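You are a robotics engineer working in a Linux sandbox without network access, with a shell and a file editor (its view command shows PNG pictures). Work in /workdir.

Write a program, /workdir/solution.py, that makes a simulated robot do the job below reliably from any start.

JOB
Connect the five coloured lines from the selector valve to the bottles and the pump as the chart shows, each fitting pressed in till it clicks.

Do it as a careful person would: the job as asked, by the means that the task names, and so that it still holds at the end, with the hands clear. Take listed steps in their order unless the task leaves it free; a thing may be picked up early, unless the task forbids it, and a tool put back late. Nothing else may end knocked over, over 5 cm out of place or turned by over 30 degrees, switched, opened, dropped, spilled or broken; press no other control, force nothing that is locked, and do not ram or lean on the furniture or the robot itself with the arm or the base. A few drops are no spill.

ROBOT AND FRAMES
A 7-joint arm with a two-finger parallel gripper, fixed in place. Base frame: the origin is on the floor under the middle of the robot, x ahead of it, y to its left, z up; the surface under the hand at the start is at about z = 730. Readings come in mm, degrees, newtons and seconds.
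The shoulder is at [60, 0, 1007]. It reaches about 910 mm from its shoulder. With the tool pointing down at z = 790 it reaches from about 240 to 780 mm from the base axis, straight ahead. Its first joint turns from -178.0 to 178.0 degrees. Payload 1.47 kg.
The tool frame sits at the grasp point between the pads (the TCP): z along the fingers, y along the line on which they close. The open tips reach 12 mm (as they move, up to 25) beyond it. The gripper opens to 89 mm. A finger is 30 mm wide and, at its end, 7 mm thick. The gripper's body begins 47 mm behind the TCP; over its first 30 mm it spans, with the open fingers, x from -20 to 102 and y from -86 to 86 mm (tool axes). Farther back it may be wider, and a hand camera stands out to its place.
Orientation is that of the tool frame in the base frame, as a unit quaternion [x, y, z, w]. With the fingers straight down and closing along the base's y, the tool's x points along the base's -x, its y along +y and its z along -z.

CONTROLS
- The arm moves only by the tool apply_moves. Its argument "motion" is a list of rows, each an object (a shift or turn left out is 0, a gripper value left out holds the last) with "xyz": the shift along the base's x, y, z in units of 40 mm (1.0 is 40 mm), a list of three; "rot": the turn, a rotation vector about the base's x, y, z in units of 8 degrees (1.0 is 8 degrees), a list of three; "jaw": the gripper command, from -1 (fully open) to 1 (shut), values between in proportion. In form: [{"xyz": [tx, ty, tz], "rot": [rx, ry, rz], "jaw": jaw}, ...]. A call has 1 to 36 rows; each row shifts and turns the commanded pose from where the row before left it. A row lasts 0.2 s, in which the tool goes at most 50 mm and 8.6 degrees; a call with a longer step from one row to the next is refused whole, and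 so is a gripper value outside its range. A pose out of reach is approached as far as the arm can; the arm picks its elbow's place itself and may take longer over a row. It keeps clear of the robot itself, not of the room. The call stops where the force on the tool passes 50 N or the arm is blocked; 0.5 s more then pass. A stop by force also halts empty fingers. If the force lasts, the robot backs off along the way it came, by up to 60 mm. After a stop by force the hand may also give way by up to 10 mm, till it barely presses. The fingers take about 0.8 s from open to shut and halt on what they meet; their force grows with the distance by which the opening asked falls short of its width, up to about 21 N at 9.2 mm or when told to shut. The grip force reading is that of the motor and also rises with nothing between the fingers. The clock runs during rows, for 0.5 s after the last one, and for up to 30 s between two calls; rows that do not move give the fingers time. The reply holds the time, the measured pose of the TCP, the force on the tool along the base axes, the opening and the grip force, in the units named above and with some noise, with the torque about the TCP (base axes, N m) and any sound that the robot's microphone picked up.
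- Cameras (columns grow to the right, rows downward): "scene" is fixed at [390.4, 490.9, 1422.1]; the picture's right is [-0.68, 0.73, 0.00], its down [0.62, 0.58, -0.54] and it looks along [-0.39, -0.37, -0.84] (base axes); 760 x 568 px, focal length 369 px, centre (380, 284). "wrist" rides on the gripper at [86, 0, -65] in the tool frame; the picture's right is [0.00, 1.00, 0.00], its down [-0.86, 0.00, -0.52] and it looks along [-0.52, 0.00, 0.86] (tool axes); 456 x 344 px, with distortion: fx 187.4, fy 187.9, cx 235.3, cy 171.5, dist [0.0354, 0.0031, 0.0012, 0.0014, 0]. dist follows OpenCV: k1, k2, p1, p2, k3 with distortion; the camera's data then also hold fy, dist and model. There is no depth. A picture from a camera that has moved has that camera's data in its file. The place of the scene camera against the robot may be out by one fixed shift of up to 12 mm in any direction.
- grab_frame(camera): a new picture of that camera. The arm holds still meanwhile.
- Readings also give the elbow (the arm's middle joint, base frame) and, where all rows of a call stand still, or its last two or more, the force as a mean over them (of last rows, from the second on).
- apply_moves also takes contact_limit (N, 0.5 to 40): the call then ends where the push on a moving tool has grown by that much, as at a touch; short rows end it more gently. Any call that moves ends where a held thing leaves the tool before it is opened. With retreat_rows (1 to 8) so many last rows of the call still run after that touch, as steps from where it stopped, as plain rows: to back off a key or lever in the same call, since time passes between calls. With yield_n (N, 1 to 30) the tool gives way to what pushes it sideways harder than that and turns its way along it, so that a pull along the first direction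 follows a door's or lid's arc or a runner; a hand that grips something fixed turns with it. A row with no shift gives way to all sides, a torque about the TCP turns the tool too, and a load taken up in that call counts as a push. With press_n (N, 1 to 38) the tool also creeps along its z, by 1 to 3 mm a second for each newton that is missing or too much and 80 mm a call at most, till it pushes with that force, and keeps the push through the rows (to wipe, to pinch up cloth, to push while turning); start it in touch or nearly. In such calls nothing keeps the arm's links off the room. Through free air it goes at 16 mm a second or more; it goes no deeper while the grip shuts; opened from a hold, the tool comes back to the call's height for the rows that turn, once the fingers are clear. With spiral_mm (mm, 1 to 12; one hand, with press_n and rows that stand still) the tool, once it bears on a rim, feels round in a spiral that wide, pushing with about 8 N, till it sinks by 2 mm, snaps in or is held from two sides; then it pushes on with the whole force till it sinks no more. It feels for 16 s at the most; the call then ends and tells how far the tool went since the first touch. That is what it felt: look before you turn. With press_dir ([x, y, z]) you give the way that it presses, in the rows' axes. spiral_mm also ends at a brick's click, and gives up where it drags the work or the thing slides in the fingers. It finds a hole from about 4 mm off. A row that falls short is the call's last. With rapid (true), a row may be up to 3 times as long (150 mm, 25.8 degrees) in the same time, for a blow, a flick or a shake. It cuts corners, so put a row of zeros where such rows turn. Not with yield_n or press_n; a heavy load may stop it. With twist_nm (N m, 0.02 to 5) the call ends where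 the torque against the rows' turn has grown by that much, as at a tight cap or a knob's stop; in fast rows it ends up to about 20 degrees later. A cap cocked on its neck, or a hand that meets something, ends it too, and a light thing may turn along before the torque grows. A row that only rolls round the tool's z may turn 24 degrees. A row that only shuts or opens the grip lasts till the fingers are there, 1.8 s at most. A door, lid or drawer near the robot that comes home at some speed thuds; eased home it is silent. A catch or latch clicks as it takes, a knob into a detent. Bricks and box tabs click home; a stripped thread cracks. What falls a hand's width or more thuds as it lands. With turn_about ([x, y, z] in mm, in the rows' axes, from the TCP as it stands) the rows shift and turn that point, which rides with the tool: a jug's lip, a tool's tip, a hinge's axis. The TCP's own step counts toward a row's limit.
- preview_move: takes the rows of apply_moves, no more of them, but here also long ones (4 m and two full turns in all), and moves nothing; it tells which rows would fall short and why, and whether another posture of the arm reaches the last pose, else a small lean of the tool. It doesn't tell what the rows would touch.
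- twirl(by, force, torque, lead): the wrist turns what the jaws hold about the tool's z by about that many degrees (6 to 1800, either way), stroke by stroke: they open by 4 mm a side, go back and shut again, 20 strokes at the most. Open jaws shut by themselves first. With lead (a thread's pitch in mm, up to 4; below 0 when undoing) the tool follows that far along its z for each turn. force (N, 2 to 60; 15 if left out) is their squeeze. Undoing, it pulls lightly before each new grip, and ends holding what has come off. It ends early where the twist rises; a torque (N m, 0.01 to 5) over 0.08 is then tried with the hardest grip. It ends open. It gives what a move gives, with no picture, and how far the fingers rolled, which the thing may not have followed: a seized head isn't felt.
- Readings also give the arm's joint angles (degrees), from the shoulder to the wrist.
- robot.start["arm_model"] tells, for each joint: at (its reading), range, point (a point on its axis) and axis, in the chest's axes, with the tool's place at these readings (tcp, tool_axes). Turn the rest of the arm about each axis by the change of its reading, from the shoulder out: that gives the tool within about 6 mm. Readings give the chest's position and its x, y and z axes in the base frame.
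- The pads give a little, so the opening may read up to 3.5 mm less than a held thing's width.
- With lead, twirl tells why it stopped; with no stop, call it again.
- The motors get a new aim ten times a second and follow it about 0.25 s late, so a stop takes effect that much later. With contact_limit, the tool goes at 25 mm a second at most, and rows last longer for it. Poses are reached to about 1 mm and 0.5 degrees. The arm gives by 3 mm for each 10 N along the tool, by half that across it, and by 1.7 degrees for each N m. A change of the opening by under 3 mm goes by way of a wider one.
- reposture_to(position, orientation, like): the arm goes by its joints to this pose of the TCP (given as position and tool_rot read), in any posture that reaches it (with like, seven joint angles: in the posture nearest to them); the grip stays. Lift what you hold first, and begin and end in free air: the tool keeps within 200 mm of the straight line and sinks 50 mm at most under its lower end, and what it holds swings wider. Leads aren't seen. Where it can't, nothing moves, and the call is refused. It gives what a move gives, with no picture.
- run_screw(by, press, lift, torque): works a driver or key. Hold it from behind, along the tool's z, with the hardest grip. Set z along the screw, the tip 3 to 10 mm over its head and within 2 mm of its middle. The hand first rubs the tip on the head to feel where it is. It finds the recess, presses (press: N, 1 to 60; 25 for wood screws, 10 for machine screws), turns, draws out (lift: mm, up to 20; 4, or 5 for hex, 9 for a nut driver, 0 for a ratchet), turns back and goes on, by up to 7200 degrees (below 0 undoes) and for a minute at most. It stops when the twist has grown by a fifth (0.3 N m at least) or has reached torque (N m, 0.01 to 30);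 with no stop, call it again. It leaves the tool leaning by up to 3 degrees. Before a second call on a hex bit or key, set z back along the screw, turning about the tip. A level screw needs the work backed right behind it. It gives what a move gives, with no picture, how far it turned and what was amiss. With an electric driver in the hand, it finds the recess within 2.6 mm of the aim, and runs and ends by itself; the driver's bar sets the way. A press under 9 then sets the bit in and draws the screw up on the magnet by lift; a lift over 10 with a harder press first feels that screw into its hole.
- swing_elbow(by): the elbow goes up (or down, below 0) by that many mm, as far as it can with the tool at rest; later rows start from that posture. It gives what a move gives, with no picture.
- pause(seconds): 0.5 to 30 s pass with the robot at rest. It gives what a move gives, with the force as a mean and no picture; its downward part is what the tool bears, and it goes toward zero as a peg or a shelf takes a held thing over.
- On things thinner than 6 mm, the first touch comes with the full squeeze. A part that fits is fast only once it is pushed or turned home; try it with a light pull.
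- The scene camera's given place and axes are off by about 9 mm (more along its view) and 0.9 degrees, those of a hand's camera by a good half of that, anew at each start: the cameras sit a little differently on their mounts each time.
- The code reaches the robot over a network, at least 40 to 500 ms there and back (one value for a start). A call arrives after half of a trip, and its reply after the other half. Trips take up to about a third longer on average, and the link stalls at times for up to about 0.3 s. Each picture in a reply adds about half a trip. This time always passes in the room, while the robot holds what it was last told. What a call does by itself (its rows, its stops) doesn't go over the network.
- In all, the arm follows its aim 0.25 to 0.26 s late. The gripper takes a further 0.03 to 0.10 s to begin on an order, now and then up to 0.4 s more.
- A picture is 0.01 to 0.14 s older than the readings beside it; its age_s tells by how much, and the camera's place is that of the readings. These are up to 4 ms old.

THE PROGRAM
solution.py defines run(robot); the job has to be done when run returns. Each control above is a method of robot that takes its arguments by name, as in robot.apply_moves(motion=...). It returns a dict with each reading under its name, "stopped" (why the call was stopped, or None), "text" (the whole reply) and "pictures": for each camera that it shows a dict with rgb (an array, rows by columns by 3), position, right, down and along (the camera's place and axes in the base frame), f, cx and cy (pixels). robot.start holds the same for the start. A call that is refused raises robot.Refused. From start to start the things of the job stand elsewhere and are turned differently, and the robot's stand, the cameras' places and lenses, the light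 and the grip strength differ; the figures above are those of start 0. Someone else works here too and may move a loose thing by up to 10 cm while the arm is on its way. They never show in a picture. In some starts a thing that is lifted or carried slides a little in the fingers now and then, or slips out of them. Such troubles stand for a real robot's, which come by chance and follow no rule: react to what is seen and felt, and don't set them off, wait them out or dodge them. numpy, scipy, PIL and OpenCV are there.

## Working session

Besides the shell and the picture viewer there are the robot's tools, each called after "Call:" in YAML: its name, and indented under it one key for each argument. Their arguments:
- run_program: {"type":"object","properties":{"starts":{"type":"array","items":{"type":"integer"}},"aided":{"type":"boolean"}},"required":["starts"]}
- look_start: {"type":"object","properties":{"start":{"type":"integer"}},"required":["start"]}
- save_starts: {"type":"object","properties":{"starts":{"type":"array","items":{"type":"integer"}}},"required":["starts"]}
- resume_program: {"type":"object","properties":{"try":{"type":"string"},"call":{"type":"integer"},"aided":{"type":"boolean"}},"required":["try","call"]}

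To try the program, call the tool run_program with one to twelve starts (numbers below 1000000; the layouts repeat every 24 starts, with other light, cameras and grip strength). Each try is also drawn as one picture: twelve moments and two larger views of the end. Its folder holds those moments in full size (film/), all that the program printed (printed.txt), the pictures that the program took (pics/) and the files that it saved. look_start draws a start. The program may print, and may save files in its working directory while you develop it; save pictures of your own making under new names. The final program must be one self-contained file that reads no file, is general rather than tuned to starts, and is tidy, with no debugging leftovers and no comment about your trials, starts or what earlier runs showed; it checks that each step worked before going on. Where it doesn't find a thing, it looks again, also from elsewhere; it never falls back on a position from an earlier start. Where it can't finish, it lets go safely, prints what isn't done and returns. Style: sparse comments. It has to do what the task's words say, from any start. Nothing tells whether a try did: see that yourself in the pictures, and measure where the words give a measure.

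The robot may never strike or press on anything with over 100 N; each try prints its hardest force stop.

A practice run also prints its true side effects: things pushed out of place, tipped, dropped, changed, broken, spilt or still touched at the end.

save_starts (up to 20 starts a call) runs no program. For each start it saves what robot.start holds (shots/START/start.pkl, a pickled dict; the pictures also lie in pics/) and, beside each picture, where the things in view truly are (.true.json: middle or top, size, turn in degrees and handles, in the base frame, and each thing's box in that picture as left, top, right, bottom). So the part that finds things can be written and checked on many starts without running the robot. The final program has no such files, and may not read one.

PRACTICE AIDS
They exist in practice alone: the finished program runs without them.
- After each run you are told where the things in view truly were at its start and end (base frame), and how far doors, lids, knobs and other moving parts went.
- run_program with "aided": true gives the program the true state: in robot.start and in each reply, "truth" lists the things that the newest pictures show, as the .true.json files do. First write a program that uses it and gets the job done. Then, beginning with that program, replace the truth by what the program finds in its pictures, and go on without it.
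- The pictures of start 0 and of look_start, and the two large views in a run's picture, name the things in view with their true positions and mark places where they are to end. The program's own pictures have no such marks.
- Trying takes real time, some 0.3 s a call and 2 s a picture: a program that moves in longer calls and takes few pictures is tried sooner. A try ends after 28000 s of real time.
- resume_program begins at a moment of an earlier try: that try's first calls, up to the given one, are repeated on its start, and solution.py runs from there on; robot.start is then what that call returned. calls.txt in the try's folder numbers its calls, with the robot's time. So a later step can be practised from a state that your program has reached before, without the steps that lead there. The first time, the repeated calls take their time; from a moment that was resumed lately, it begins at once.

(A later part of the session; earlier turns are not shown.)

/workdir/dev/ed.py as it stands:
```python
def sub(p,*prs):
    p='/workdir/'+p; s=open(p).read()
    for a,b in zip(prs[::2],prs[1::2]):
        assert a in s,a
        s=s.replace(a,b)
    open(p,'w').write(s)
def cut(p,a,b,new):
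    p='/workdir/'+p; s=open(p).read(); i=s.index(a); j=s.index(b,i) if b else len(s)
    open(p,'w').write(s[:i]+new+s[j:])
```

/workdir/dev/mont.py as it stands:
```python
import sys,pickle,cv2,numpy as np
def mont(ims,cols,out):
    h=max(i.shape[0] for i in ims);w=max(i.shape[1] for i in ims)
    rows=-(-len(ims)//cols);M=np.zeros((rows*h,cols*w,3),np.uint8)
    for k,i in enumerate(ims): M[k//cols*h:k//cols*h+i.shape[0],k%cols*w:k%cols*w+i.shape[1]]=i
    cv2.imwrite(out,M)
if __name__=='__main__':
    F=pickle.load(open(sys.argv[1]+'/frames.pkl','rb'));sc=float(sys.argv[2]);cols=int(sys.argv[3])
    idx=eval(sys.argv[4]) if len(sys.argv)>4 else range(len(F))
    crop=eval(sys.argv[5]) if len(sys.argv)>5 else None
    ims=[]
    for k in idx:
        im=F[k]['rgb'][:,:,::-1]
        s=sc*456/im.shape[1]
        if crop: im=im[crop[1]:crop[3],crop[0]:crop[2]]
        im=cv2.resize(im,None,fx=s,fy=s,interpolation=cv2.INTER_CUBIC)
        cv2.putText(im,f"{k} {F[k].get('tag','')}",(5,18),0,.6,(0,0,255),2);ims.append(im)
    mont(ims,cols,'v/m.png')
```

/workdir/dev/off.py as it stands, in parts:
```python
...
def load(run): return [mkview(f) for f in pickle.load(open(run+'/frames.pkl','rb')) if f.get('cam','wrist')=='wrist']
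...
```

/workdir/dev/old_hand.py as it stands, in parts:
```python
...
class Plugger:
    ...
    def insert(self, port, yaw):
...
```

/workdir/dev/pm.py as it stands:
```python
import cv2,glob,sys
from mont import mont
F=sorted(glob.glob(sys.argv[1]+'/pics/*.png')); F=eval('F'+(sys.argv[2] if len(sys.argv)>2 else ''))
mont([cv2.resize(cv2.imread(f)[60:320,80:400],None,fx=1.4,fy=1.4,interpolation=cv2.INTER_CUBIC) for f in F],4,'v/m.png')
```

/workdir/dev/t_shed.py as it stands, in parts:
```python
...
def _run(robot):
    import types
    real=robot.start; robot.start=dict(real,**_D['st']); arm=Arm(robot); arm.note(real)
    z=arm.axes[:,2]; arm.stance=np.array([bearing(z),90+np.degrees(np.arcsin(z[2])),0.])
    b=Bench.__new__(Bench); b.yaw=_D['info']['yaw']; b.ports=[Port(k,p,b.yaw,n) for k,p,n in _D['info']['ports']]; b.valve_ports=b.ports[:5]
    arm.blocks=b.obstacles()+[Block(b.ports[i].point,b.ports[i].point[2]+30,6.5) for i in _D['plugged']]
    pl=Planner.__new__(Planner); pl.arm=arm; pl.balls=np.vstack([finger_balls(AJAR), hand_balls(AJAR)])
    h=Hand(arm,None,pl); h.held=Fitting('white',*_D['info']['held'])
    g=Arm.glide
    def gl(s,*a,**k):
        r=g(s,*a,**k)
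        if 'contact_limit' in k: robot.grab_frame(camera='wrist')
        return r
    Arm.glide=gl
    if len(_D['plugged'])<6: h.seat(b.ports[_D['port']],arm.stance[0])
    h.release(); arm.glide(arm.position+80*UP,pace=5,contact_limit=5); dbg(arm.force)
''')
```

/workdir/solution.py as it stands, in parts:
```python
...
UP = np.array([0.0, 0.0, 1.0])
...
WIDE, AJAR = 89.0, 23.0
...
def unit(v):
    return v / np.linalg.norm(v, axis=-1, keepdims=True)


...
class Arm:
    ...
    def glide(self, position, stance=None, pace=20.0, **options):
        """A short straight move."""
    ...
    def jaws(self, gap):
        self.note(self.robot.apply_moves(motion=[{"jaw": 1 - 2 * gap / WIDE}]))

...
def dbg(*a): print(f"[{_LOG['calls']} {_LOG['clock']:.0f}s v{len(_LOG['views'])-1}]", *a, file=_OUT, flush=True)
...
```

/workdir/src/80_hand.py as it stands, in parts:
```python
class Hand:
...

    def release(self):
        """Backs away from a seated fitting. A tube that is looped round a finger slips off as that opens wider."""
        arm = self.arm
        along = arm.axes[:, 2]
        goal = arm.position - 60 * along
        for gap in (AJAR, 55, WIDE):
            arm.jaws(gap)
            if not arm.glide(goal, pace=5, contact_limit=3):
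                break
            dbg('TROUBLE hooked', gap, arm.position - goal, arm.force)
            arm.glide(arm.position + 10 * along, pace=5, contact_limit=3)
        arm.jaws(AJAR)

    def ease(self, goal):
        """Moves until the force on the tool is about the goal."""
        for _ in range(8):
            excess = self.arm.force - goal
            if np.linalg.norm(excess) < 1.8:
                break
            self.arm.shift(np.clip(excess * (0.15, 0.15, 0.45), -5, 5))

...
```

```bash
cd /workdir && cat src/75_plan.py src/60_lines.py
```

```text
def grasp_pose(fitting, grip):
    """The pads on the body's sides, behind its shoulder and clear of the table; camera on the tube's side."""
    lean, roll = grip
    stance = np.array([bearing(-fitting.axis), np.clip(fitting.dip - lean, -26, 10), roll])
    axes = tool_axes(*stance)
    normal = unit(np.cross(fitting.axis, axes[:, 1]))
    position = fitting.centre + fitting.axis * (BODY / 2 - 2.5) - 5 * normal - axes @ (-FINGER_HALF, 0, FINGER_TIP)
    lowest = position[2] - np.abs(axes[2]) @ (FINGER_HALF, AJAR / 2 + 7, FINGER_TIP)
    return position + normal * max(TABLE + 0.5 - lowest, 0) / normal[2], stance


def over_port(held, port, yaw, height):
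    """The pose that holds the fitting upright with its tip that high over the port."""
    stance = np.array([yaw, np.degrees(np.arctan2(-held.axis[0], held.axis[2])), 0.0])
    return port.point + height * UP - tool_axes(*stance) @ held.tip, stance


@dataclass(eq=False)
class Move:
    """A fitting, its port, how the fingers take it, and the stops on the way."""
    fitting: Fitting
    port: Port
    grip: tuple
    stops: list
    cost: float


class Planner:
    """Chooses which fitting goes where, and by a way that leaves the line's other end easy to pick up."""

    def __init__(self, arm, bench, survey):
        self.arm, self.bench, self.survey = arm, bench, survey
        self.balls = np.vstack([finger_balls(AJAR), hand_balls(AJAR)])
        # Where the lines lie at first there is certainly table.
        lying = np.vstack(list(survey.tubes.values())) @ turn(bench.yaw * UP)
        low, high = np.percentile(lying, (1, 99), axis=0)
        self.zone = Block(turn(bench.yaw * UP) @ (low + high) / 2, TABLE, 0, (high - low)[:2] / 2 + (0, 30), bench.yaw)

    def room(self, position, stance, clutter=()):
        return clearance(self.arm.blocks + list(clutter), self.balls, position, tool_axes(*stance))

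    def clear(self, stops, least=12, clutter=()):
        return all(self.room(*pose, clutter) > least for pose in waypoints(stops, 20, 8))

    def merit(self, colour, spots, anchor):
        """How well a fitting could be picked up at each spot, with its tube leading toward the anchor."""
        line = spots[:, None] + unit(at_height(anchor - spots, 0))[:, None] * np.array([0, 20, 70, 120])[:, None]
        tall = np.min([block.beside(line) for block in self.bench.blocks if block.top > TABLE + 20], 0)
        tall = np.minimum(tall, self.survey.hanging.beside(line))
        margin = np.minimum((tall - (40, 45, 50, 30)).min(1), -self.zone.beside(spots) - 10)
        free = KDTree(self.survey.others(colour)[:, :2]).query(line[:, :2, :2])[0].min(1)
        return np.minimum(margin, 35 + 0.1 * margin) + 0.8 * np.minimum(free, 30)

    def best_spot(self, colour, anchor, distance, former):
        spots = at_height(anchor + distance * heading(np.arange(0, 360, 2)), TABLE + BODY_R)
        return spots[(self.merit(colour, spots, anchor) - 0.1 * np.abs(apart(spots, former) - 130)).argmax()]

    def grasp(self, fitting, grips, original=None):
        """The first of the grips that leaves the hand room, and a cost; the grip is None if none does."""
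        poses = [grasp_pose(fitting, grip) for grip in grips]
        clutter = self.survey.clutter(original or fitting)
        rooms = [min(self.room(p + UP * h, s, clutter) for h in (0, 30, 60, 100)) for p, s in poses]
        best = int(np.argmax(np.minimum(rooms, 5)))
        body = fitting.centre + np.outer((-12, -6, 0, 6), fitting.axis)
        covered = self.survey.cover(fitting.colour, body + BODY_R * UP) > 0.15 or self.survey.hanging.beside(body).min() < 28
        if rooms[best] < (-1 if original else 1) or covered and not original:
            return None, np.inf
        position, stance = poses[best]
        heels = position + np.array([(10, y, FINGER_TIP) for y in (-16, -10, 10, 16)]) @ tool_axes(*stance).T
        underfoot = apart(self.survey.others(fitting.colour)[:, None], heels).min() < 6
        return grips[best], 2 * max(8 - rooms[best], 0) + 12 * underfoot

    def plug_yaws(self, held, port):
        """Directions from which hand and arm can get at the port, best first."""
        blocks, rated = self.arm.blocks, []
        for yaw in self.bench.yaw + np.arange(-70, 36, 7):
            position, stance = over_port(held, port, yaw, -NOSE)
            axes = tool_axes(*stance)
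            taller = [block for block in blocks if block.top > port.point[2] + 2]
            room = min(clearance(taller, finger_balls(AJAR), position, axes) + 3,
                       clearance(blocks, hand_balls(AJAR), position, axes))
            strain = self.arm.kinematics.postures(position, axes, blocks)[1] if room > 3 else []
            if len(strain):
                rated.append((min(strain) / 20 - min(room, 13) + 0.03 * abs(yaw - self.bench.yaw), yaw))
        return [yaw for _, yaw in sorted(rated)]

    def run_in(self, held, port):
        """The last stops before a port: the hand tips up, in the arm's plane or the port's, and comes in from the front."""
        for yaw, back in itertools.product(self.plug_yaws(held, port)[:5], (90, 60, 30, 0)):
            end = over_port(held, port, yaw, 10)
            fronts = end[0] - back * heading(yaw) + np.outer(range(12, 140, 15), UP)
            outward, pitch = self.arm.outward(fronts[0]), end[1][1]
            for tipped in ((outward, pitch, 0), (outward, min(pitch, 58), 0), (yaw, pitch, 0)):
                stances = np.array([(tipped[0], 25, 0), tipped, end[1]])
                stops = next(filter(self.clear, ([(front, stance) for stance in stances] for front in fronts)), None)
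                if stops and self.arm.can_pass(stops + [end]):
                    return stops + [end]
        return []

    def detours(self, lifted, towing):
        """Pairs of stops to choose from. By way of a high first stop, a line can be turned end for end."""
        def grid(*ticks):
            points = np.array([self.bench.place(*p) for p in itertools.product(*ticks)])
            return points[np.abs(apart(points, self.arm.kinematics.shoulder) - 510) < 210]

        def upright(points):
            return np.outer(self.arm.outward(points), (1, 0, 0))

        lows = grid(range(-320, -90, 35), range(-385, 386, 35), (80, 150, 220))
        highs = grid((-320, -270, -220), range(-240, 241, 60), [390])[:None if towing else 0]
        firsts = np.repeat(highs, len(lows), 0)
        seconds = np.tile(lows, (len(highs) + 1, 1))
        return [(np.vstack([(lifted[0] + lows) / 2, firsts]), np.vstack([(lifted[1] + upright(lows)) / 2, upright(firsts)])),
                (seconds, upright(seconds))]

    def towing(self, held, poses, spots, pinned):
        """Where the other end gets to as the hand goes through the poses, how far it is dragged, and the most slack."""
        dragged = slack = 0.0
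        rise = np.degrees(np.arcsin(held.axis[2]))
        for position, stance in poses:
            ahead, pitch = heading(stance[..., 0]), np.radians(stance[..., 1:2])
            slope = pitch + np.radians(rise)
            bend = position + ahead * (FINGER_TIP * np.sin(pitch) + STUB * np.cos(slope)) + UP * (0.8 * STUB * np.sin(slope) - 15)
            height, distance = (bend - spots)[:, 2], apart(bend, spots) + 1e-6
            far, near = (np.sqrt(np.maximum(length ** 2 - height ** 2, 1)) for length in (TAUT, SLACK))
            dragged, slack = dragged + np.maximum(distance - far, 0), np.maximum(slack, TAUT - np.hypot(height, distance))
            if not pinned:
                spots = spots + at_height(spots - bend, 0) * (np.clip(distance, near, far) / distance - 1)[:, None]
        return spots, dragged, slack

    def move(self, fitting, port, partner):
        """The best way to take a fitting to a port; None if there is none."""
        arm, survey = self.arm, self.survey
        grips = LOW_GRIPS if port.kind == "valve" else HIGH_GRIPS
        grips = [grip for grip in grips if arm.postures(*grasp_pose(fitting, grip)).size]
        grip, cost = self.grasp(fitting, grips) if grips else (None, np.inf)
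        if grip is None:
            return None
        position, stance = grasp_pose(fitting, grip)
        stance[0] = arm.natural(stance[0], position)
        held = fitting.in_tool(position, tool_axes(*stance))
        run_in = self.run_in(held, port)
        if not run_in:
            return None
        lifted = (position + 45 * UP, stance)
        vias = self.detours(lifted, not partner.plugged)
        stops = [lifted] + vias + run_in
        poses = [(p + (q - p) * share, s + (t - s) * share) for (p, s), (q, t) in zip(stops, stops[1:])
                 for share in np.linspace(0.1, 1, 10)]
        costs = 0.03 * sum(np.linalg.norm(q - p, axis=-1) for (p, _), (q, _) in zip(stops, stops[1:]))
        if partner.plugged:
            _, dragged, _ = self.towing(held, poses, np.tile(partner.point + STUB * UP, (len(costs), 1)), True)
            costs += dragged + np.maximum(np.linalg.norm(vias[1][0] - partner.point, axis=1) - 280, 0)
        else:
            other = [f.centre for f in survey.fittings[fitting.colour] if f is not fitting]
            start = other[0] if other else np.vstack([fitting.centre, survey.tubes[fitting.colour]])[-1]
            spots, dragged, slack = self.towing(held, poses, np.tile(at_height(start, TABLE + BODY_R), (len(costs), 1)), False)
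            tube = vias[1][0] + (spots - vias[1][0]) * np.linspace(0.1, 0.9, 9)[:, None, None]
            snags = np.min([block.distance(tube) for block in self.bench.blocks], (0, 1)) < 15
            costs += 0.6 * np.maximum(slack - 50, 0) + 0.03 * dragged + 40 * snags - self.merit(fitting.colour, spots, port.point)
            cost += 40 * (survey.cover(fitting.colour, survey.tubes[fitting.colour]) > 0.12) + 25 * (port.kind == "valve")
        least = min(12, self.room(*lifted, [survey.hanging]) - 1)
        for _ in range(40):
            index = costs.argmin()
            stops = [lifted] + [(p[index], s[index]) for p, s in vias] + run_in
            if (self.clear(stops[:3], least, [survey.hanging]) and self.clear(stops[2:4])
                    and arm.can_pass([(position, stance)] + stops)):
                return Move(fitting, port, grip, stops, cost + costs[index])
            costs += sum(weight * (p == p[index]).all(1) for weight, (p, _) in zip((5, 100), vias))
        return None

    def pinch(self, colour, line, clutter, tried):
        """The first point of a line that the hand can get at to pinch it, as its index and the pose."""
        arm, others = self.arm, self.survey.others(colour)
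        ports = np.array([port.point for port in self.bench.ports])
        for index in [2] * bool(self.survey.fittings[colour]) + list(range(8, len(line) - 2, 2)):
            point = line[index] if line[index, 2] > TABLE + 9 else at_height(line[index], TABLE + TUBE_R)
            if (np.linalg.norm(np.vstack([others, *tried]) - point, axis=1).min() < 20
                    or np.linalg.norm(ports + BODY * UP - point, axis=1).min() < STUB or self.survey.hanging.beside(point) < 28):
                continue
            along = bearing(line[index + 2] - line[index - 2])
            rolls = (0, 25, -25) if point[2] > TABLE + 12 else (0, 6, -6)
            swings = (0, 25, -25) if index > 2 else (0, 10, -10)
            for roll, swing, pitch, back in itertools.product(rolls, swings, (0, 20, -20), (0, 180)):
                stance = np.array([arm.natural(along + swing + back, point), pitch, roll])
                axes = tool_axes(*stance)
                position = point - axes @ (-0.6 * np.sign(pitch) * FINGER_HALF, 0, 0.6 * FINGER_TIP)
                position[2] = max(position[2], TABLE + 0.2 + np.abs(axes[2]) @ (FINGER_HALF, AJAR / 2 + 7, FINGER_TIP))
                if (all(self.room(position + h * UP, stance, clutter) > 3 for h in range(0, 150, 20))
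                        and arm.way_to(position + 30 * UP, stance)):
                    return index, position, stance
        return None


@dataclass(eq=False)
class Fitting:
    """The middle of a fitting's body, and its axis toward the nose."""
    colour: str
    centre: np.ndarray
    axis: np.ndarray
    quality: float = 0.0

    @property
    def tip(self):
        return self.centre + self.axis * (BODY / 2 + NOSE)

    @property
    def tail(self):
        return self.centre - self.axis * (BODY / 2 + CONE)

    @property
    def dip(self):
        return float(np.degrees(np.arcsin(-self.axis[2])))

    def in_tool(self, position, axes):
        return Fitting(self.colour, (self.centre - position) @ axes, self.axis @ axes)

    def outline(self, view, pixels):
        """Signed distances of pixels from the coloured part and from the nose."""
        side = unit(np.cross(self.axis, UP))
        angles = np.radians(np.arange(0, 360, 15))
        circle = np.outer(np.cos(angles), side) + np.outer(np.sin(angles), np.cross(side, self.axis))
        end = -BODY / 2 - CONE
        rims = np.array([(BODY / 2, NOSE_R), (BODY / 2 + NOSE, NOSE_R), (-BODY / 2, 6.0), (BODY / 2, 6.0),
                         (-BODY / 2, 5.5), (end, 2.9), (end, TUBE_R), (end - 20, TUBE_R)])
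        # The underside is in shadow, so the colour shows a little high.
        drawn = view.project(self.centre + UP + rims[:, :1, None] * self.axis + rims[:, 1:, None] * circle)
        angles = angles + np.radians(bearing((drawn[3] - drawn[2]).mean(0)))
        normals = np.array([np.cos(angles), np.sin(angles)])
        support = (drawn.reshape(4, -1, 2) @ normals).max(1)
        distance = ((pixels @ normals)[:, None] - support).max(2)
        return distance[:, 1:].min(1), distance[:, 0]


class Patch:
    """The pixels of a view around a fitting."""

    def __init__(self, view, fitting, blocks):
        self.view = view
        scale = view.focal[0] / max((fitting.centre - view.pose()[0]) @ view.pose()[1][:, 2], 60)
        reach = int(32 * scale)
        pixels = np.mgrid[-reach:reach + 1, -reach:reach + 1].reshape(2, -1).T + view.project(fitting.centre).astype(int)
        near = np.minimum(*fitting.outline(view, pixels)) < 2 + 4 * scale
        behind = view.project(fitting.tail - np.outer((0, 16), fitting.axis))
        near &= np.linalg.norm(pixels - behind[0], axis=1) < np.linalg.norm(pixels - behind[1], axis=1)
        clear = sample(view.unblocked(blocks), pixels) > 0
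        self.usable = (near & clear).sum() > max(0.8 * near.sum(), 60)
        self.pixels = pixels[near & clear]
        self.values = sample(view.tint(fitting.colour), self.pixels)

    def misfit(self, fitting, blur):
        """What is left of the tint after taking out the fitting's silhouette, as a share of the whole."""
        body, nose = (0.5 - 0.5 * np.tanh(d / blur) for d in fitting.outline(self.view, self.pixels))
        shape = body + nose * (1 - body) * {"yellow": 0.3, "white": 0.15}.get(fitting.colour, 0)
        strength = max(shape @ self.values / (shape @ shape + 1e-6), 0.35)
        return (self.values - strength * shape) / (np.linalg.norm(self.values) + 0.1)


def fit_fitting(guess, views, blocks):
    """Moves a fitting until its silhouette matches the views; its quality tells how well it does."""
    def posed(x):
        return Fitting(guess.colour, x[:3], heading(x[3]) * np.cos(np.radians(x[4])) - UP * np.sin(np.radians(x[4])))

    def misfit(x):
        dip = np.radians(x[4])
        resting = TABLE + max(BODY_R * np.cos(dip) + BODY / 2 * abs(np.sin(dip)), (BODY / 2 + NOSE) * np.sin(dip) + 2)
        prior = [(x[2] - resting) / 30, x[4] / leeway, (x[5] - 1.2) / 6]
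        return np.concatenate([patch.misfit(posed(x), x[5]) for patch in patches] + [prior])

    x = np.array([*guess.centre, bearing(guess.axis), guess.dip, 1.3])
    leeway = 300
    for last in (False, False, True):
        patches = [patch for patch in (Patch(view, posed(x), blocks) for view in views) if patch.usable]
        if last or not patches:
            break
        x = x + least_squares(lambda step: misfit(x + step), np.zeros(6), x_scale=(2, 2, 2, 8, 8, 0.2), ftol=1e-3, max_nfev=12).x
        # A fitting that looks nearly level lies on one of its flats.
        leeway = 10 if abs(x[4]) < 11 else 300
    fitting = posed(x)
    fitting.quality = 1 - float(np.median([np.linalg.norm(patch.misfit(fitting, x[5])) for patch in patches] or [1]))
    return fitting


def trace_tube(views, colour, start, direction, length):
    """Follows a tube through the views; each row holds a point on it and how plainly that shows."""
    bends = np.array([np.zeros(3)] + [size * heading(a) for size in (0.12, 0.3) for a in range(0, 360, 45)])
    paths, ways, total = np.array([[[*start, 1.0]]]), direction[None], np.zeros(1)
    for _ in range(int(length / STRIDE)):
        side = unit(np.cross(ways, (0.02, 0.01, 1.0)))
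        ways = unit(ways[:, None] + bends[:, :1] * side[:, None] + bends[:, 1:2] * np.cross(ways, side)[:, None])
        points = paths[:, -1:, :3] + STRIDE * ways
        shown = np.sort([np.log(0.06 + sample(view.ridges(colour), view.project(points), UNSEEN)) for view in views], 0)
        plain = np.minimum(shown.mean(0), shown[-2]) - 0.15 * np.maximum(TABLE - points[..., 2], 0)
        total = (total[:, None] + plain - 3 * (bends ** 2).sum(1)).ravel()
        steps = np.dstack([points, np.exp(plain) - 0.06]).reshape(-1, 4)
        order = np.argsort(-total)[:600]
        keep = order[np.sort(np.unique((steps[order, :3] // 1.5) @ (1e8, 1e4, 1), return_index=True)[1])[:100]]
        paths = np.concatenate([paths[keep // len(bends)], steps[keep, None]], 1)
        ways, total = ways.reshape(-1, 3)[keep], total[keep]
    return paths[0, 1:]


class Survey:
    """The fittings that lie on the table and their tubes, from several views."""

    def __init__(self, views, bench, free_ends):
        self.views, self.blocks = views, bench.blocks
        self.floor = bench.place(*np.mgrid[-320:100:5, -360:360:5][..., None])
        self.hanging = Cloud([self.carve(colour, 17)[0] for colour in COLOURS if colour not in free_ends])
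        self.fittings, self.tubes = {}, {}
        plans = [Plan(view, bench.place(-130, 0, BODY_R), 420, 1.6, blocks=self.blocks) for view in views]
        for colour, count in free_ends.items():
            guesses = self.guesses(colour, plans)
            found = [fit_fitting(guess, views, self.blocks) for guess in guesses[:count + 1]]
            self.fittings[colour] = []
            for fitting in sorted(found, key=lambda f: -f.quality):
                new = all(apart(fitting.centre, other.centre) > 12 for other in self.fittings[colour])
                if new and fitting.quality > 0.55 and fitting.centre[2] > TABLE + BODY_R / 2:
                    self.fittings[colour].append(fitting)
            ends = self.fittings[colour] = self.fittings[colour][:count]
            traces = [trace_tube(views, colour, end.tail, -end.axis, TUBE / max(len(ends), 1)) for end in ends or guesses[:1]]
            self.tubes[colour] = np.vstack([np.zeros((0, 3))] + [plain_part(trace)[:, :3] for trace in traces])

    def carve(self, colour, lowest):
        """Points above that height at which the views agree on a stretch of tube, and how plainly it shows there."""
        white = colour == "white"
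        images = [np.where(view.unblocked(self.blocks if white else ()), cv2.dilate(view.ridges(colour), None), np.nan)
                  for view in self.views]
        heights, layers = np.arange(lowest, 200, 5), []
        for height in heights:
            points = self.floor + height * UP
            shown = np.array([sample(image, view.project(points), np.nan) for image, view in zip(images, self.views)])
            votes = (shown > 0.25).sum(0)
            agreed = (votes >= 2 + white) & (votes > 0.7 * np.isfinite(shown).sum(0))
            agreed[agreed] = np.min([block.distance(points[agreed]) for block in self.blocks], 0) > 8
            layers.append(agreed * np.nansum(shown, 0))
        plain = np.dstack(layers)
        pieces = ndimage.label(ndimage.binary_dilation(plain), np.ones((3, 3, 3)))[0]
        lengths = np.array([0] + [max(pieces[box].shape[:2]) for box in ndimage.find_objects(pieces)])
        i, j, k = np.nonzero(plain * (lengths[pieces] > 9))
        return self.floor[i, j] + np.outer(heights[k], UP), plain[i, j, k]

    def line_from(self, fitting):
        """Points along a fitting and its tube; the third is the fitting's middle."""
        tube = plain_part(trace_tube(self.views, fitting.colour, fitting.tail, -fitting.axis, TUBE))[:, :3]
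        return np.vstack([fitting.centre - np.outer(np.arange(-2, 4) * STRIDE, fitting.axis), tube])

    def whole_tube(self, colour):
        """A tube traced both ways from where it shows best."""
        points, shown = self.carve(colour, 2)
        if len(points) < 10:
            raise Trouble("it is nowhere to be seen")
        tubes = []
        for _ in range(5):
            seed = points[shown.argmax()]
            distance = np.linalg.norm(points - seed, axis=1)
            along = np.linalg.svd(points[distance < 25] - seed)[2][0]
            back, forth = (plain_part(trace_tube(self.views, colour, seed, way, TUBE + STUB)) for way in (-along, along))
            tube = np.vstack([back[::-1], [*seed, 0], forth])
            tubes += [tube[first:first + int((TUBE + STUB) / STRIDE)] for first in range(len(back) + 1)]
            shown = shown * (distance > 50)
        return max(tubes, key=lambda tube: (tube[:, 3] - 0.17).sum() + apart(tube[0], tube[-1]) / 40)[:, :3]

    def guesses(self, colour, plans):
        """Thick places of that colour with a tube leading off, the likeliest first."""
        plan, seen = plans[0], np.array([plan.seen for plan in plans])
        layers = np.sqrt([plan.redraw(view.tint(colour)) for plan, view in zip(plans, self.views)])
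        tint = ((layers * seen).sum(0) / seen.sum(0).clip(1, None)).astype(np.float32) ** 2
        offsets = plan.points[:41, :41] - plan.points[20, 20]
        yaws, scores = range(0, 180, 15), []
        for yaw in yaws:
            along, across = np.abs(offsets @ heading(yaw)), np.abs(offsets @ heading(yaw + 90))
            body = (along < 12) & (across < 6)
            around = (along < 24) & (across < 13) & ~body
            scores.append(cv2.filter2D(tint, -1, body / body.sum() - 1.5 * around / around.sum()))
        scores, guesses = np.dstack(scores), []
        for index in peaks(scores.max(2), 0.1, 15, 14):
            centre, along = plan.points[index], heading(yaws[scores[index].argmax()])
            plain = [np.percentile(trace_tube(self.views, colour, centre + 16 * way, way, 66)[2:, 3], 35) for way in (-along, along)]
            if max(plain) > 0.17:
                axis = along if plain[0] > plain[1] else -along
                guesses.append(Fitting(colour, centre + 2 * axis, axis, scores[index].max()))
        return guesses

    def others(self, colour):
        """Points on the tubes of the other colours, where they are down on the table."""
        points = np.vstack([np.zeros((1, 3))] + [tube for c, tube in self.tubes.items() if c != colour])
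        return points[points[:, 2] < TABLE + 22]

    def clutter(self, *fittings):
        """The hanging tubes and the other fittings, as obstacles."""
        return [self.hanging] + [Block(f.centre, f.centre[2] + BODY_R, 4.5, (15, 0), bearing(f.axis))
                                 for ends in self.fittings.values() for f in ends if f not in fittings]

    def cover(self, colour, points):
        """How strongly another line's colour shows on top of these points."""
        def shown(c):
            return np.median([sample(view.tint(c), view.project(points)) for view in self.views], 0)

        return max((shown(other) - shown(colour)).max(initial=0) for other in self.tubes)


def plain_part(trace):
    """A traced tube up to where it fades."""
    return trace[:np.argmax(np.cumsum(np.append(0, np.minimum(trace[:, 3], 0.3) - 0.15)))]
```

```bash
cd /workdir && cat dev/hooks.py dev/sum.sh dev/ed.py; ls runs | tail -20
```

```text
# ---- development hooks ----
import pickle as _pickle, time as _time, traceback as _tb, sys as _sys
np.set_printoptions(precision=2, suppress=True, linewidth=160)
_LOG = dict(views=[], notes=[], calls=0, clock=0)
_OUT = open('dbg.txt', 'w')
def dbg(*a): print(f"[{_LOG['calls']} {_LOG['clock']:.0f}s v{len(_LOG['views'])-1}]", *a, file=_OUT, flush=True)
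class _Spy:
    def __init__(s, r): s._r = r; s.start = r.start; s.Refused = r.Refused; s.truth = r.start.get('truth')
    def __getattr__(s, n):
        f = getattr(s._r, n)
        def g(**k):
            try: r = f(**k)
            except s._r.Refused as e:
                dbg('REFUSED', n, e); raise
            _LOG['calls'] += 1; _LOG['clock'] = r.get('clock', _LOG['clock'])
            if n == 'grab_frame': s.truth = r.get('truth')
            if r.get('heard'): dbg('heard', r['heard'])
            if r.get('stopped') and 'as much as was asked' not in r['stopped']: dbg('stopped', n, r['stopped'])
            if n == 'reposture_to' and np.abs(np.array(r['joint angles']) - k['like']).max() > 12: dbg('posture', np.array(k['like']).round(), r['joint angles'])
            if 'position' in r: _LOG['notes'].append((_LOG['calls'], n, r['clock'], r['position'], r.get('mean force', r['wrist_force']), r['opening'], r['joint angles'], r['moment']))
            return r
        return g
_vinit = View.__init__
def _vi(self, camera, picture):
    _vinit(self, camera, picture)
    fr = _sys._getframe(1); names = []
    while fr and len(names) < 4: names.append(fr.f_code.co_name); fr = fr.f_back
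    tag = [n for n in names if n not in ('look', 'look_at', '__init__')]
    self.truth = getattr(camera.arm.robot, 'truth', None)
    _LOG['views'].append(dict(picture, p=self.tcp, R=self.tool, opening=self.opening, truth=self.truth, tag=(tag or [''])[0], call=_LOG['calls'], info=dict(_LOG.get('info', {}))))
    _LOG['camera'] = camera
View.__init__ = _vi
_run = run
def run(robot):
    t = _time.time()
    try: _run(_Spy(robot))
    except Exception: _tb.print_exc(file=_sys.stdout)
    finally:
        cam = _LOG.pop('camera', None)
        for v in _LOG['views']: v['mount'] = cam.mount; v['nominal'] = cam.nominal
        _pickle.dump(_LOG['views'], open('frames.pkl', 'wb')); _pickle.dump({k: v for k, v in _LOG.items() if k != 'views'}, open('log.pkl', 'wb'))
        dbg('real time', round(_time.time() - t), 'cpu', round(_time.process_time()), 'MB', _res.getrusage(0).ru_maxrss // 1000)
def info(**k): _LOG.setdefault('info', {}).update(k)
def uvof(b): return lambda p: ((np.array(p) - at_height(b.valve, TABLE)) @ turn(b.yaw * UP)).round().astype(int).tolist()
def report(job, lines, moves, move):
    b = job.bench; uv = lambda p: ((np.array(p) - at_height(b.valve, TABLE)) @ turn(b.yaw * UP)).round().astype(int).tolist()
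    s = job.planner.survey
    dbg('seen', {c: [(uv(f.centre), round(wrap(bearing(f.axis) - b.yaw)), round(f.dip), round(f.quality, 2)) for f in s.fittings[c]] for c in lines})
    if len(moves) > 1: dbg('costs', [(m.fitting.colour[0], uv(m.fitting.centre)[1], m.port.name, round(m.cost)) for m in moves if m], 'cover', {c: round(float(s.cover(c, s.tubes[c])), 2) for c in lines})
    if move:
        info(port=move.port.name)
        dbg('MOVE', move.fitting.colour, move.port.name, 'grip', move.grip, 'hi', uv(move.stops[1][0]), 'via', uv(move.stops[2][0]), 'front', uv(move.stops[3][0]), 'yaw', round(move.stops[-1][1][0] - b.yaw))
import os as _os, re as _re, resource as _res
_N = int((_re.findall(r'start(\d+)', _os.getcwd()) or [0])[0])
if 2000 <= _N < 3000:
    # forced faults: drops while carrying, and wrong in-hand poses
    _rng = np.random.default_rng(_N); _plug = Hand.plug; _leg = Arm.leg; _pick = Hand.pick; _st = dict(n=0, drop=None)
    _when = dict(zip(_rng.choice(11, 3, replace=False), ('drop', 'drop', 'slide')))
    def _pk(self, f, g, later=()):
        _st['drop'] = None; _pick(self, f, g, later); kind = _when.get(_st['n']); _st['n'] += 1
        if kind == 'drop': _st['drop'] = int(_rng.integers(0, len(self.arm.route(later[:-1], later[-1:])) or 1))
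        if kind == 'slide':
            d = _rng.uniform(-1, 1, 3) * (4, 0, 9); dbg('TROUBLE forced slide', d); self.held = Fitting(self.held.colour, self.held.centre + d, self.held.axis)
    def _lg(self, *a):
        if _st['drop'] is not None:
            _st['drop'] -= 1
            if _st['drop'] < 0:
                _st['drop'] = None; dbg('TROUBLE forced drop at', self.position, self.stance); self.jaws(40); self.robot.pause(seconds=1); self.jaws(0)
        return _leg(self, *a)
    Hand.pick = _pk; Arm.leg = _lg
#!/bin/bash
# compact summary of runs
for r in "$@"; do echo "== $r"; python3 - $r <<'P'
import sys,re
L=open(sys.argv[1]+'/dbg.txt').read().split('\n'); o=[];
ch=sum(' chart ' in l for l in L); lab=[l.split()[-1] for l in L if ' label ' in l]
print(' chart views',ch,'labels',' '.join(lab), L[-2].split('] ')[-1])
for l in L:
    t=l.split('] ',1)[-1]; h=l.split('] ')[0]+']'
    if t.startswith('MOVE'): w=t.split(); o.append(f"| {w[1][0]}{w[2][0].upper()}")
    elif t.startswith('grasp'):
        n=[float(x) for x in re.findall(r'-?\d+\.?\d*',t)]; f=sum(x*x for x in n[3:6])**.5
        if f>6 or not 12<=n[6]<=13.3: o.append(f"g{n[6]}/{f:.0f}N")
    elif t.startswith('press'): o.append('p')
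    elif t.startswith('tour'): o.append('t')
    elif re.match('TROUBLE|REFUSED|stopped|UNPL|tour|pinch|false|inhand!',t) or (t.startswith('heard') and 'snap' not in t): o.append(f"\n   {h} {t[:130]}\n  ")
print(' ',' '.join(o).replace('\n   \n','\n').replace('p p','pp').replace('p p','pp'))
P
done
def sub(p,*prs):
    p='/workdir/'+p; s=open(p).read()
    for a,b in zip(prs[::2],prs[1::2]):
        assert a in s,a
        s=s.replace(a,b)
    open(p,'w').write(s)
def cut(p,a,b,new):
    p='/workdir/'+p; s=open(p).read(); i=s.index(a); j=s.index(b,i) if b else len(s)
    open(p,'w').write(s[:i]+new+s[j:])
030_start3118
030_start34
030_start4000
030_start4001
030_start4002
030_start4003
031_start34
032_start34
033_start4004
033_start4005
033_start4006
033_start4007
033_start4008
033_start4009
033_start4010
033_start4011
034_start4011
035_start4011
036_start34
037_start4008
```

```bash
cd /workdir && cat runs/037_start4008/dbg.txt; ls runs/037_start4008 runs/037_start4008/*/ | head -60; grep -n "" runs/033_start4008/dbg.txt | sed -n '/blue WATER/,+40p' | cut -c1-260 | head -80
```

```text
[3 1058s v-1] TROUBLE hooked 23.0 [ 29.48  21.49 -12.18] [0.4 2.6 0.1]
[8 1063s v-1] TROUBLE hooked 55 [21.08 17.89 -9.28] [-1.1  4.6  1.3]
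[13 1068s v-1] TROUBLE hooked 89.0 [24.58 28.09 -9.58] [-0.6  9.3  2.1]
[18 1076s v-1] [-0.22  0.03  0.07]
[18 1076s v-1] real time 53 cpu 1 MB 98
runs/037_start4008:
calls.txt
dbg.txt
film
film.png
frames.pkl
log.pkl
pics
printed.txt
solution.py

runs/037_start4008/film/:
00_0s.png
01_33s.png
02_77s.png
03_122s.png
04_172s.png
05_264s.png
06_364s.png
07_558s.png
08_652s.png
09_762s.png
10_950s.png
11_1076s.png

runs/037_start4008/pics/:
893_wrist.json
893_wrist.png
895_wrist.json
895_wrist.png
898_wrist.json
898_wrist.png
900_wrist.json
900_wrist.png
903_wrist.json
903_wrist.png
905_wrist.json
905_wrist.png
908_wrist.json
908_wrist.png
```

```bash
cd /workdir && grep -n "MOVE\|TROUBLE\|UNPL\|heard\|press\|pull\|home" runs/033_start4008/dbg.txt | cut -c1-240 | tail -50; python3 dev/pm.py runs/037_start4008
```

```text
35:[256 310s v26] home [-0.83  0.22 11.74] -1.9
38:[285 345s v29] MOVE white pump grip (16, 0) hi [-194, -216, 77] via [-215, -210, 80] front [-139, -60, 155] yaw -28
45:[331 413s v33] heard snap
46:[331 413s v33] press -0.4/0.3 1.3/2.0 2.1/3.3 3.4/4.6 4.5/7.4 4.9/9.3 7.6/8.4 9.7/8.7 [-0.29 -0.38] 12.3
47:[339 424s v33] pull [ 0.28 -0.03 -3.38] 0.2
48:[344 432s v33] home [-0.57 -0.75 10.91] -0.4
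50:[369 460s v36] MOVE white 3 grip (20, 0) hi [-157, 108, 77] via [-145, 105, 80] front [-70, 27, 117] yaw -14
55:[415 519s v40] heard snap
56:[415 519s v40] press -0.4/0.2 1.2/1.4 2.4/2.8 3.8/4.5 4.5/5.8 5.4/7.7 6.3/9.8 8.8/8.1 [-0.75 -0.25] 12.4
57:[424 532s v40] pull [-0.81 -0.97 -2.32] 0.1
58:[430 540s v40] home [-0.85 -1.38 11.67] -2.1
61:[460 576s v43] MOVE red bottle grip (16, 0) hi [-253, 200, 77] via [-250, 210, 80] front [-109, 120, 166] yaw 0
66:[513 647s v47] heard snap
67:[513 647s v47] press -0.8/-0.5 1.2/-0.1 1.3/2.7 3.2/3.2 5.2/3.8 5.7/5.2 6.4/6.8 7.3/8.9 10.3/9.0 [0.21 0.36] 12.2
68:[516 651s v47] pull [ 0.49  1.05 -3.64] 0.1
69:[523 661s v47] home [-1.01 -0.85 11.52] -1.6
71:[553 697s v50] MOVE red 2 grip (20, 0) hi [-187, -47, 77] via [-180, -35, 80] front [-101, 36, 117] yaw 0
76:[595 751s v54] heard snap
77:[595 751s v54] press -0.7/-0.2 1.1/0.3 2.8/2.2 3.6/3.2 5.1/5.3 5.7/6.8 6.6/9.2 9.5/7.8 [-0.24 -0.03] 12.7
78:[600 758s v54] pull [-0.57 -1.18 -2.34] 0.8
79:[606 766s v54] home [ 0.77 -0.46 12.44] -2.1
82:[636 802s v57] MOVE blue bottle grip (16, 0) hi [-270, -60, 390] via [-180, 175, 220] front [-108, 205, 166] yaw 0
87:[680 863s v61] press 0.2/0.2 0.4/1.8 0.4/5.3 0.7/7.4 [-0.67  0.6 ] 12.4
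88:[695 884s v61] heard snap
89:[695 884s v61] press -0.9/-0.1 1.4/1.0 2.4/2.4 3.4/3.3 4.3/4.7 5.3/6.4 5.7/7.2 6.4/9.8 8.4/10.9 10.4/9.2 [-0.63  0.85] 12.3
90:[705 898s v61] pull [-0.07 -1.55 -4.32] 0.2
91:[712 907s v61] home [-0.67 -1.09 11.89] -0.6
93:[736 935s v64] MOVE blue 1 grip (20, 0) hi [-106, 192, 77] via [-110, 175, 80] front [-144, 36, 117] yaw -7
98:[792 1004s v68] press -0.7/0.0 0.7/0.3 0.8/3.1 1.0/6.4 1.1/9.1 [-0.69  0.94] 12.5
99:[809 1028s v68] heard snap
100:[809 1028s v68] press -0.5/0.2 1.2/0.3 2.3/1.5 3.8/3.9 4.8/4.9 5.5/6.3 6.3/8.9 7.2/10.7 10.2/8.5 [-0.6   0.09] 12.3
101:[816 1038s v68] pull [-0.46 -1.64 -3.36] 1.1
102:[822 1046s v68] home [ 0.16 -1.26 11.59] -1.4
103:[832 1060s v68] heard pop
105:[851 1080s v71] UNPLUGGED Port(kind='valve', point=array([199.48, 591.64, 790.6 ]), yaw=np.float64(44.0), name='1', colour='blue', plugged=True)
116:[1073 1326s v107] MOVE blue 1 grip (15, -3) hi [-139, 71, 77] via [-145, 70, 80] front [-140, 50, 116] yaw -14
121:[1120 1387s v111] heard snap
122:[1120 1387s v111] press -1.3/-0.1 0.4/0.9 2.0/2.5 3.4/3.7 4.4/6.1 5.2/8.0 5.6/9.7 8.1/8.2 9.9/8.6 [-0.2   0.02] 12.6
123:[1127 1397s v111] pull [ 0.06  0.44 -4.61] 0.1
124:[1134 1407s v111] home [-0.14 -1.4  11.19] -0.6
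127:[1159 1437s v114] MOVE green bottle grip (6, 10) hi [-320, 0, 390] via [-145, -140, 220] front [-116, -171, 162] yaw -14
132:[1212 1504s v118] heard snap
133:[1212 1504s v118] press -0.3/-0.4 1.3/0.3 2.6/2.1 3.9/3.5 4.6/5.4 5.4/7.3 6.5/10.0 9.5/7.4 [-0.39 -0.02] 12.8
134:[1220 1515s v118] pull [ 0.69  0.6  -2.32] 0.4
135:[1225 1522s v118] home [-0.56 -0.83 12.07] -1.3
137:[1250 1550s v121] MOVE green 5 grip (20, 0) hi [-168, -4, 77] via [-180, 0, 80] front [-139, 5, 117] yaw -14
142:[1299 1610s v125] heard snap
143:[1299 1610s v125] press -0.5/0.0 1.2/1.8 2.5/3.5 4.0/6.3 4.3/7.3 5.0/8.8 7.9/8.0 [0.39 0.72] 12.2
144:[1306 1620s v125] pull [ 0.03  1.01 -3.45] 0.3
145:[1314 1631s v125] home [-0.26  0.29 10.32] -2.0
```

View /workdir/v/m.png

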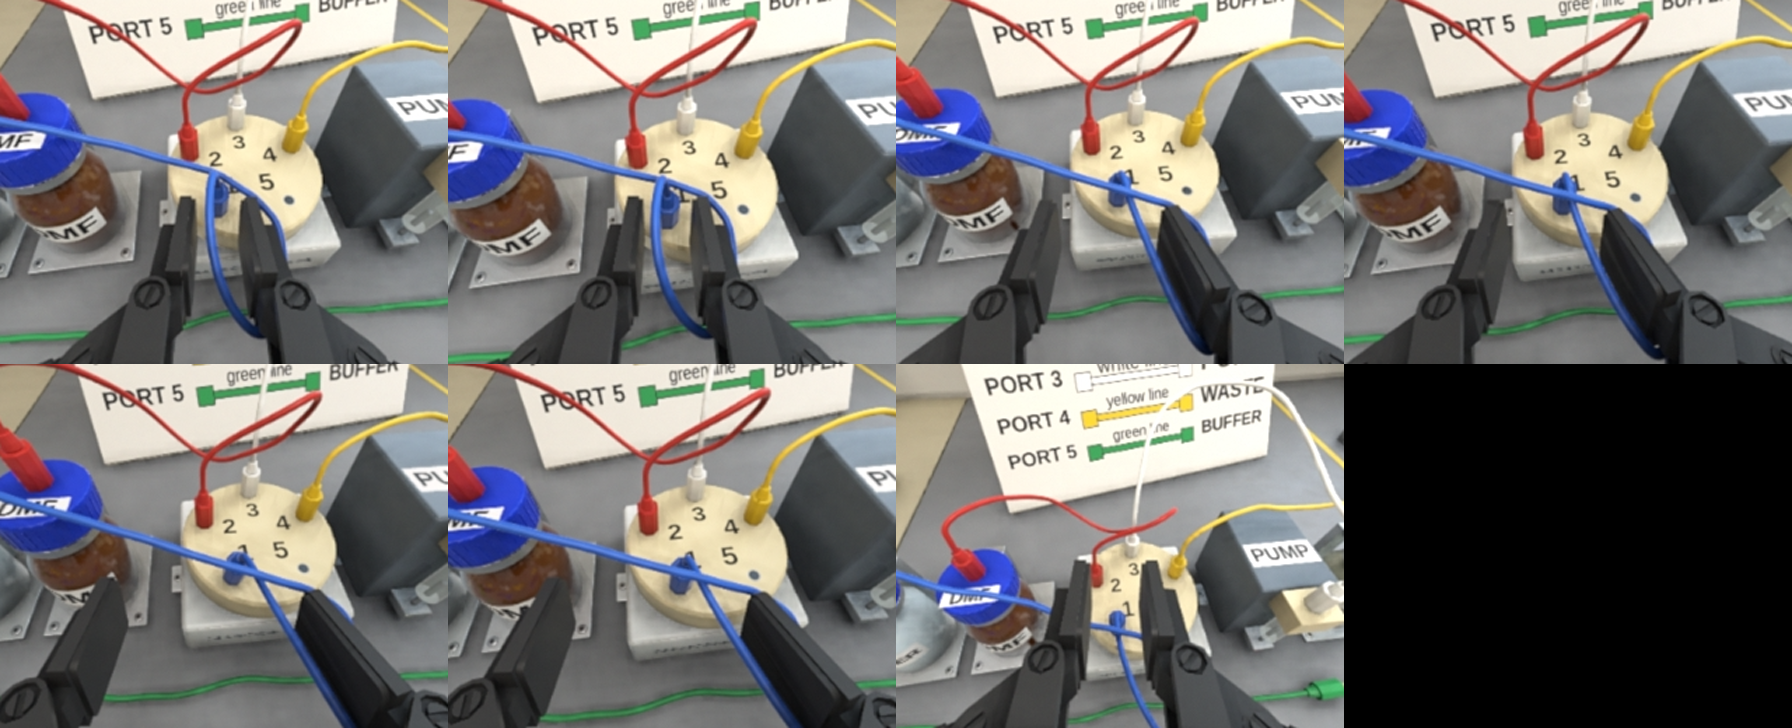

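```bash
cd /workdir && python3 - <<'P'
import sys; sys.path.insert(0,'dev')
from ed import *
cut('src/80_hand.py','    def release(self):','    def ease(self, goal):','''    def release(self):
        """Backs away from a seated fitting, and feels for a way out if a tube is looped round a finger."""
        arm = self.arm
        _, side, along = arm.axes.T
        arm.jaws(AJAR)
        if not arm.glide(arm.position - 60 * along, pace=5, contact_limit=3):
            return
        slack = arm.position + 8 * along
        for way in (UP, UP + 0.6 * side, UP - 0.6 * side, UP - along):
            dbg('TROUBLE hooked', arm.position - slack, arm.force)
            arm.glide(slack, pace=5)
            if not arm.glide(slack + 90 * unit(way), pace=5, contact_limit=4):
                return

''')
sub('dev/t_shed.py',"h.release(); arm.glide(arm.position+80*UP,pace=5,contact_limit=5); dbg(arm.force)","robot.grab_frame(camera='wrist'); h.release(); dbg(arm.force)")
P
python3 dev/t_shed.py runs/033_start4008 68 1 1,2,3,4,pump,bottle; tail -22 solution.py | cut -c1-200
```

```text
            if _st['drop'] < 0:
                _st['drop'] = None; dbg('TROUBLE forced drop at', self.position, self.stance); self.jaws(40); self.robot.pause(seconds=1); self.jaws(0)
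        return _leg(self, *a)
    Hand.pick = _pk; Arm.leg = _lg

_D=_pickle.loads(b'\x80\x04\x95\xe4\x07\x00\x00\x00\x00\x00\x00}\x94(\x8c\x04info\x94}\x94(\x8c\x05ports\x94]\x94(\x8c\x05valve\x94\x8c\x16numpy._core.multiarray\x94\x8c\x0c_reconstruct\x94\x93\x94\x8
def _run(robot):
    import types
    real=robot.start; robot.start=dict(real,**_D['st']); arm=Arm(robot); arm.note(real)
    z=arm.axes[:,2]; arm.stance=np.array([bearing(z),90+np.degrees(np.arcsin(z[2])),0.])
    b=Bench.__new__(Bench); b.yaw=_D['info']['yaw']; b.ports=[Port(k,p,b.yaw,n) for k,p,n in _D['info']['ports']]; b.valve_ports=b.ports[:5]
    arm.blocks=b.obstacles()+[Block(b.ports[i].point,b.ports[i].point[2]+30,6.5) for i in _D['plugged']]
    pl=Planner.__new__(Planner); pl.arm=arm; pl.balls=np.vstack([finger_balls(AJAR), hand_balls(AJAR)])
    h=Hand(arm,None,pl); h.held=Fitting('white',*_D['info']['held'])
    g=Arm.glide
    def gl(s,*a,**k):
        r=g(s,*a,**k)
        if 'contact_limit' in k: robot.grab_frame(camera='wrist')
        return r
    Arm.glide=gl
    if len(_D['plugged'])<6: h.seat(b.ports[_D['port']],arm.stance[0])
    robot.grab_frame(camera='wrist'); h.release(); dbg(arm.force)
```

Call:
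resume_program:
  try: "033_start4008"
  call: 829
  aided: true

```text
start 4008: the program ran to its end; ended at 1074 s after 10 calls; force stops 0; side effects: none; picture: runs/038_start4008/film.png
truly, at the start (base frame, mm): red line middle [60.0, 425.0, 732.0]; red fitting middle [-88.0, 559.0, 736.0], turned 48.0 degrees; red fitting middle [208.0, 290.0, 736.0], turned 48.0 degrees; white line middle [133.0, 443.0, 732.0]; white fitting middle [-15.0, 577.0, 736.0], turned 48.0 degrees; white fitting middle [282.0, 309.0, 736.0], turned 48.0 degrees; yellow line middle [102.0, 498.0, 732.0]; yellow fitting middle [-40.0, 639.0, 736.0], turned 45.0 degrees; yellow fitting middle [243.0, 356.0, 736.0], turned 45.0 degrees; blue line middle [136.0, 515.0, 732.0]; blue fitting middle [-5.0, 657.0, 736.0], turned 45.0 degrees; blue fitting middle [278.0, 374.0, 736.0], turned 45.0 degrees; green line middle [151.0, 562.0, 732.0]; green fitting middle [7.0, 701.0, 736.0], turned 46.0 degrees; green fitting middle [294.0, 422.0, 736.0], turned 46.0 degrees
truly, at the end (base frame, mm): red line middle [230.0, 649.0, 853.0]; red fitting middle [155.0, 685.0, 850.0], turned 67.0 degrees; red fitting middle [220.0, 631.0, 800.0], turned -113.0 degrees; white line middle [325.0, 585.0, 890.0]; white fitting middle [264.0, 624.0, 800.0], turned 54.0 degrees; white fitting middle [287.0, 489.0, 840.0], turned -140.0 degrees; yellow line middle [357.0, 469.0, 857.0]; yellow fitting middle [271.0, 580.0, 800.0], turned 54.0 degrees; yellow fitting middle [353.0, 339.0, 850.0], turned -167.0 degrees; blue line middle [158.0, 624.0, 837.0]; blue fitting middle [200.0, 592.0, 801.0], turned 106.0 degrees; blue fitting middle [95.0, 744.0, 852.0], turned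 -104.0 degrees; green line middle [150.0, 574.0, 732.0]; green fitting middle [16.0, 723.0, 736.0], turned 47.0 degrees; green fitting middle [288.0, 429.0, 736.0], turned 47.0 degrees; line chart middle [472.0, 772.0, 863.0], turned -34.0 degrees
```

```bash
cd /workdir && cat runs/038_start4008/dbg.txt; python3 - <<'P'
import pickle
F=pickle.load(open('runs/038_start4008/frames.pkl','rb')); print(len(F))
P
ls runs/038_start4008/pics; for f in runs/038_start4008/pics/*.json; do python3 -c "
import json,sys
d=json.load(open('$f')); print('$f', list(d)[:20] if isinstance(d,dict) else [ (t.get('name'),t.get('middle')) for t in d if 'blue' in t.get('name','')])"; done; python3 dev/pm.py runs/038_start4008
```

```text
[4 1058s v-1] TROUBLE hooked [-5.93 -4.64  2.7 ] [ 0.6  3.1 -0.6]
[7 1064s v-1] TROUBLE hooked [ 0.57  0.16 76.9 ] [ 1.   0.3 -0.5]
[10 1074s v-1] [ 0.11 -0.16  0.22]
[10 1074s v-1] real time 36 cpu 1 MB 98
0
892_wrist.json
892_wrist.png
895_wrist.json
895_wrist.png
898_wrist.json
898_wrist.png
901_wrist.json
901_wrist.png
runs/038_start4008/pics/892_wrist.json ['position', 'right', 'down', 'along', 'f', 'cx', 'cy', 'fy', 'dist', 'model', 'age_s']
runs/038_start4008/pics/895_wrist.json ['position', 'right', 'down', 'along', 'f', 'cx', 'cy', 'fy', 'dist', 'model', 'age_s']
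runs/038_start4008/pics/898_wrist.json ['position', 'right', 'down', 'along', 'f', 'cx', 'cy', 'fy', 'dist', 'model', 'age_s']
runs/038_start4008/pics/901_wrist.json ['position', 'right', 'down', 'along', 'f', 'cx', 'cy', 'fy', 'dist', 'model', 'age_s']
```

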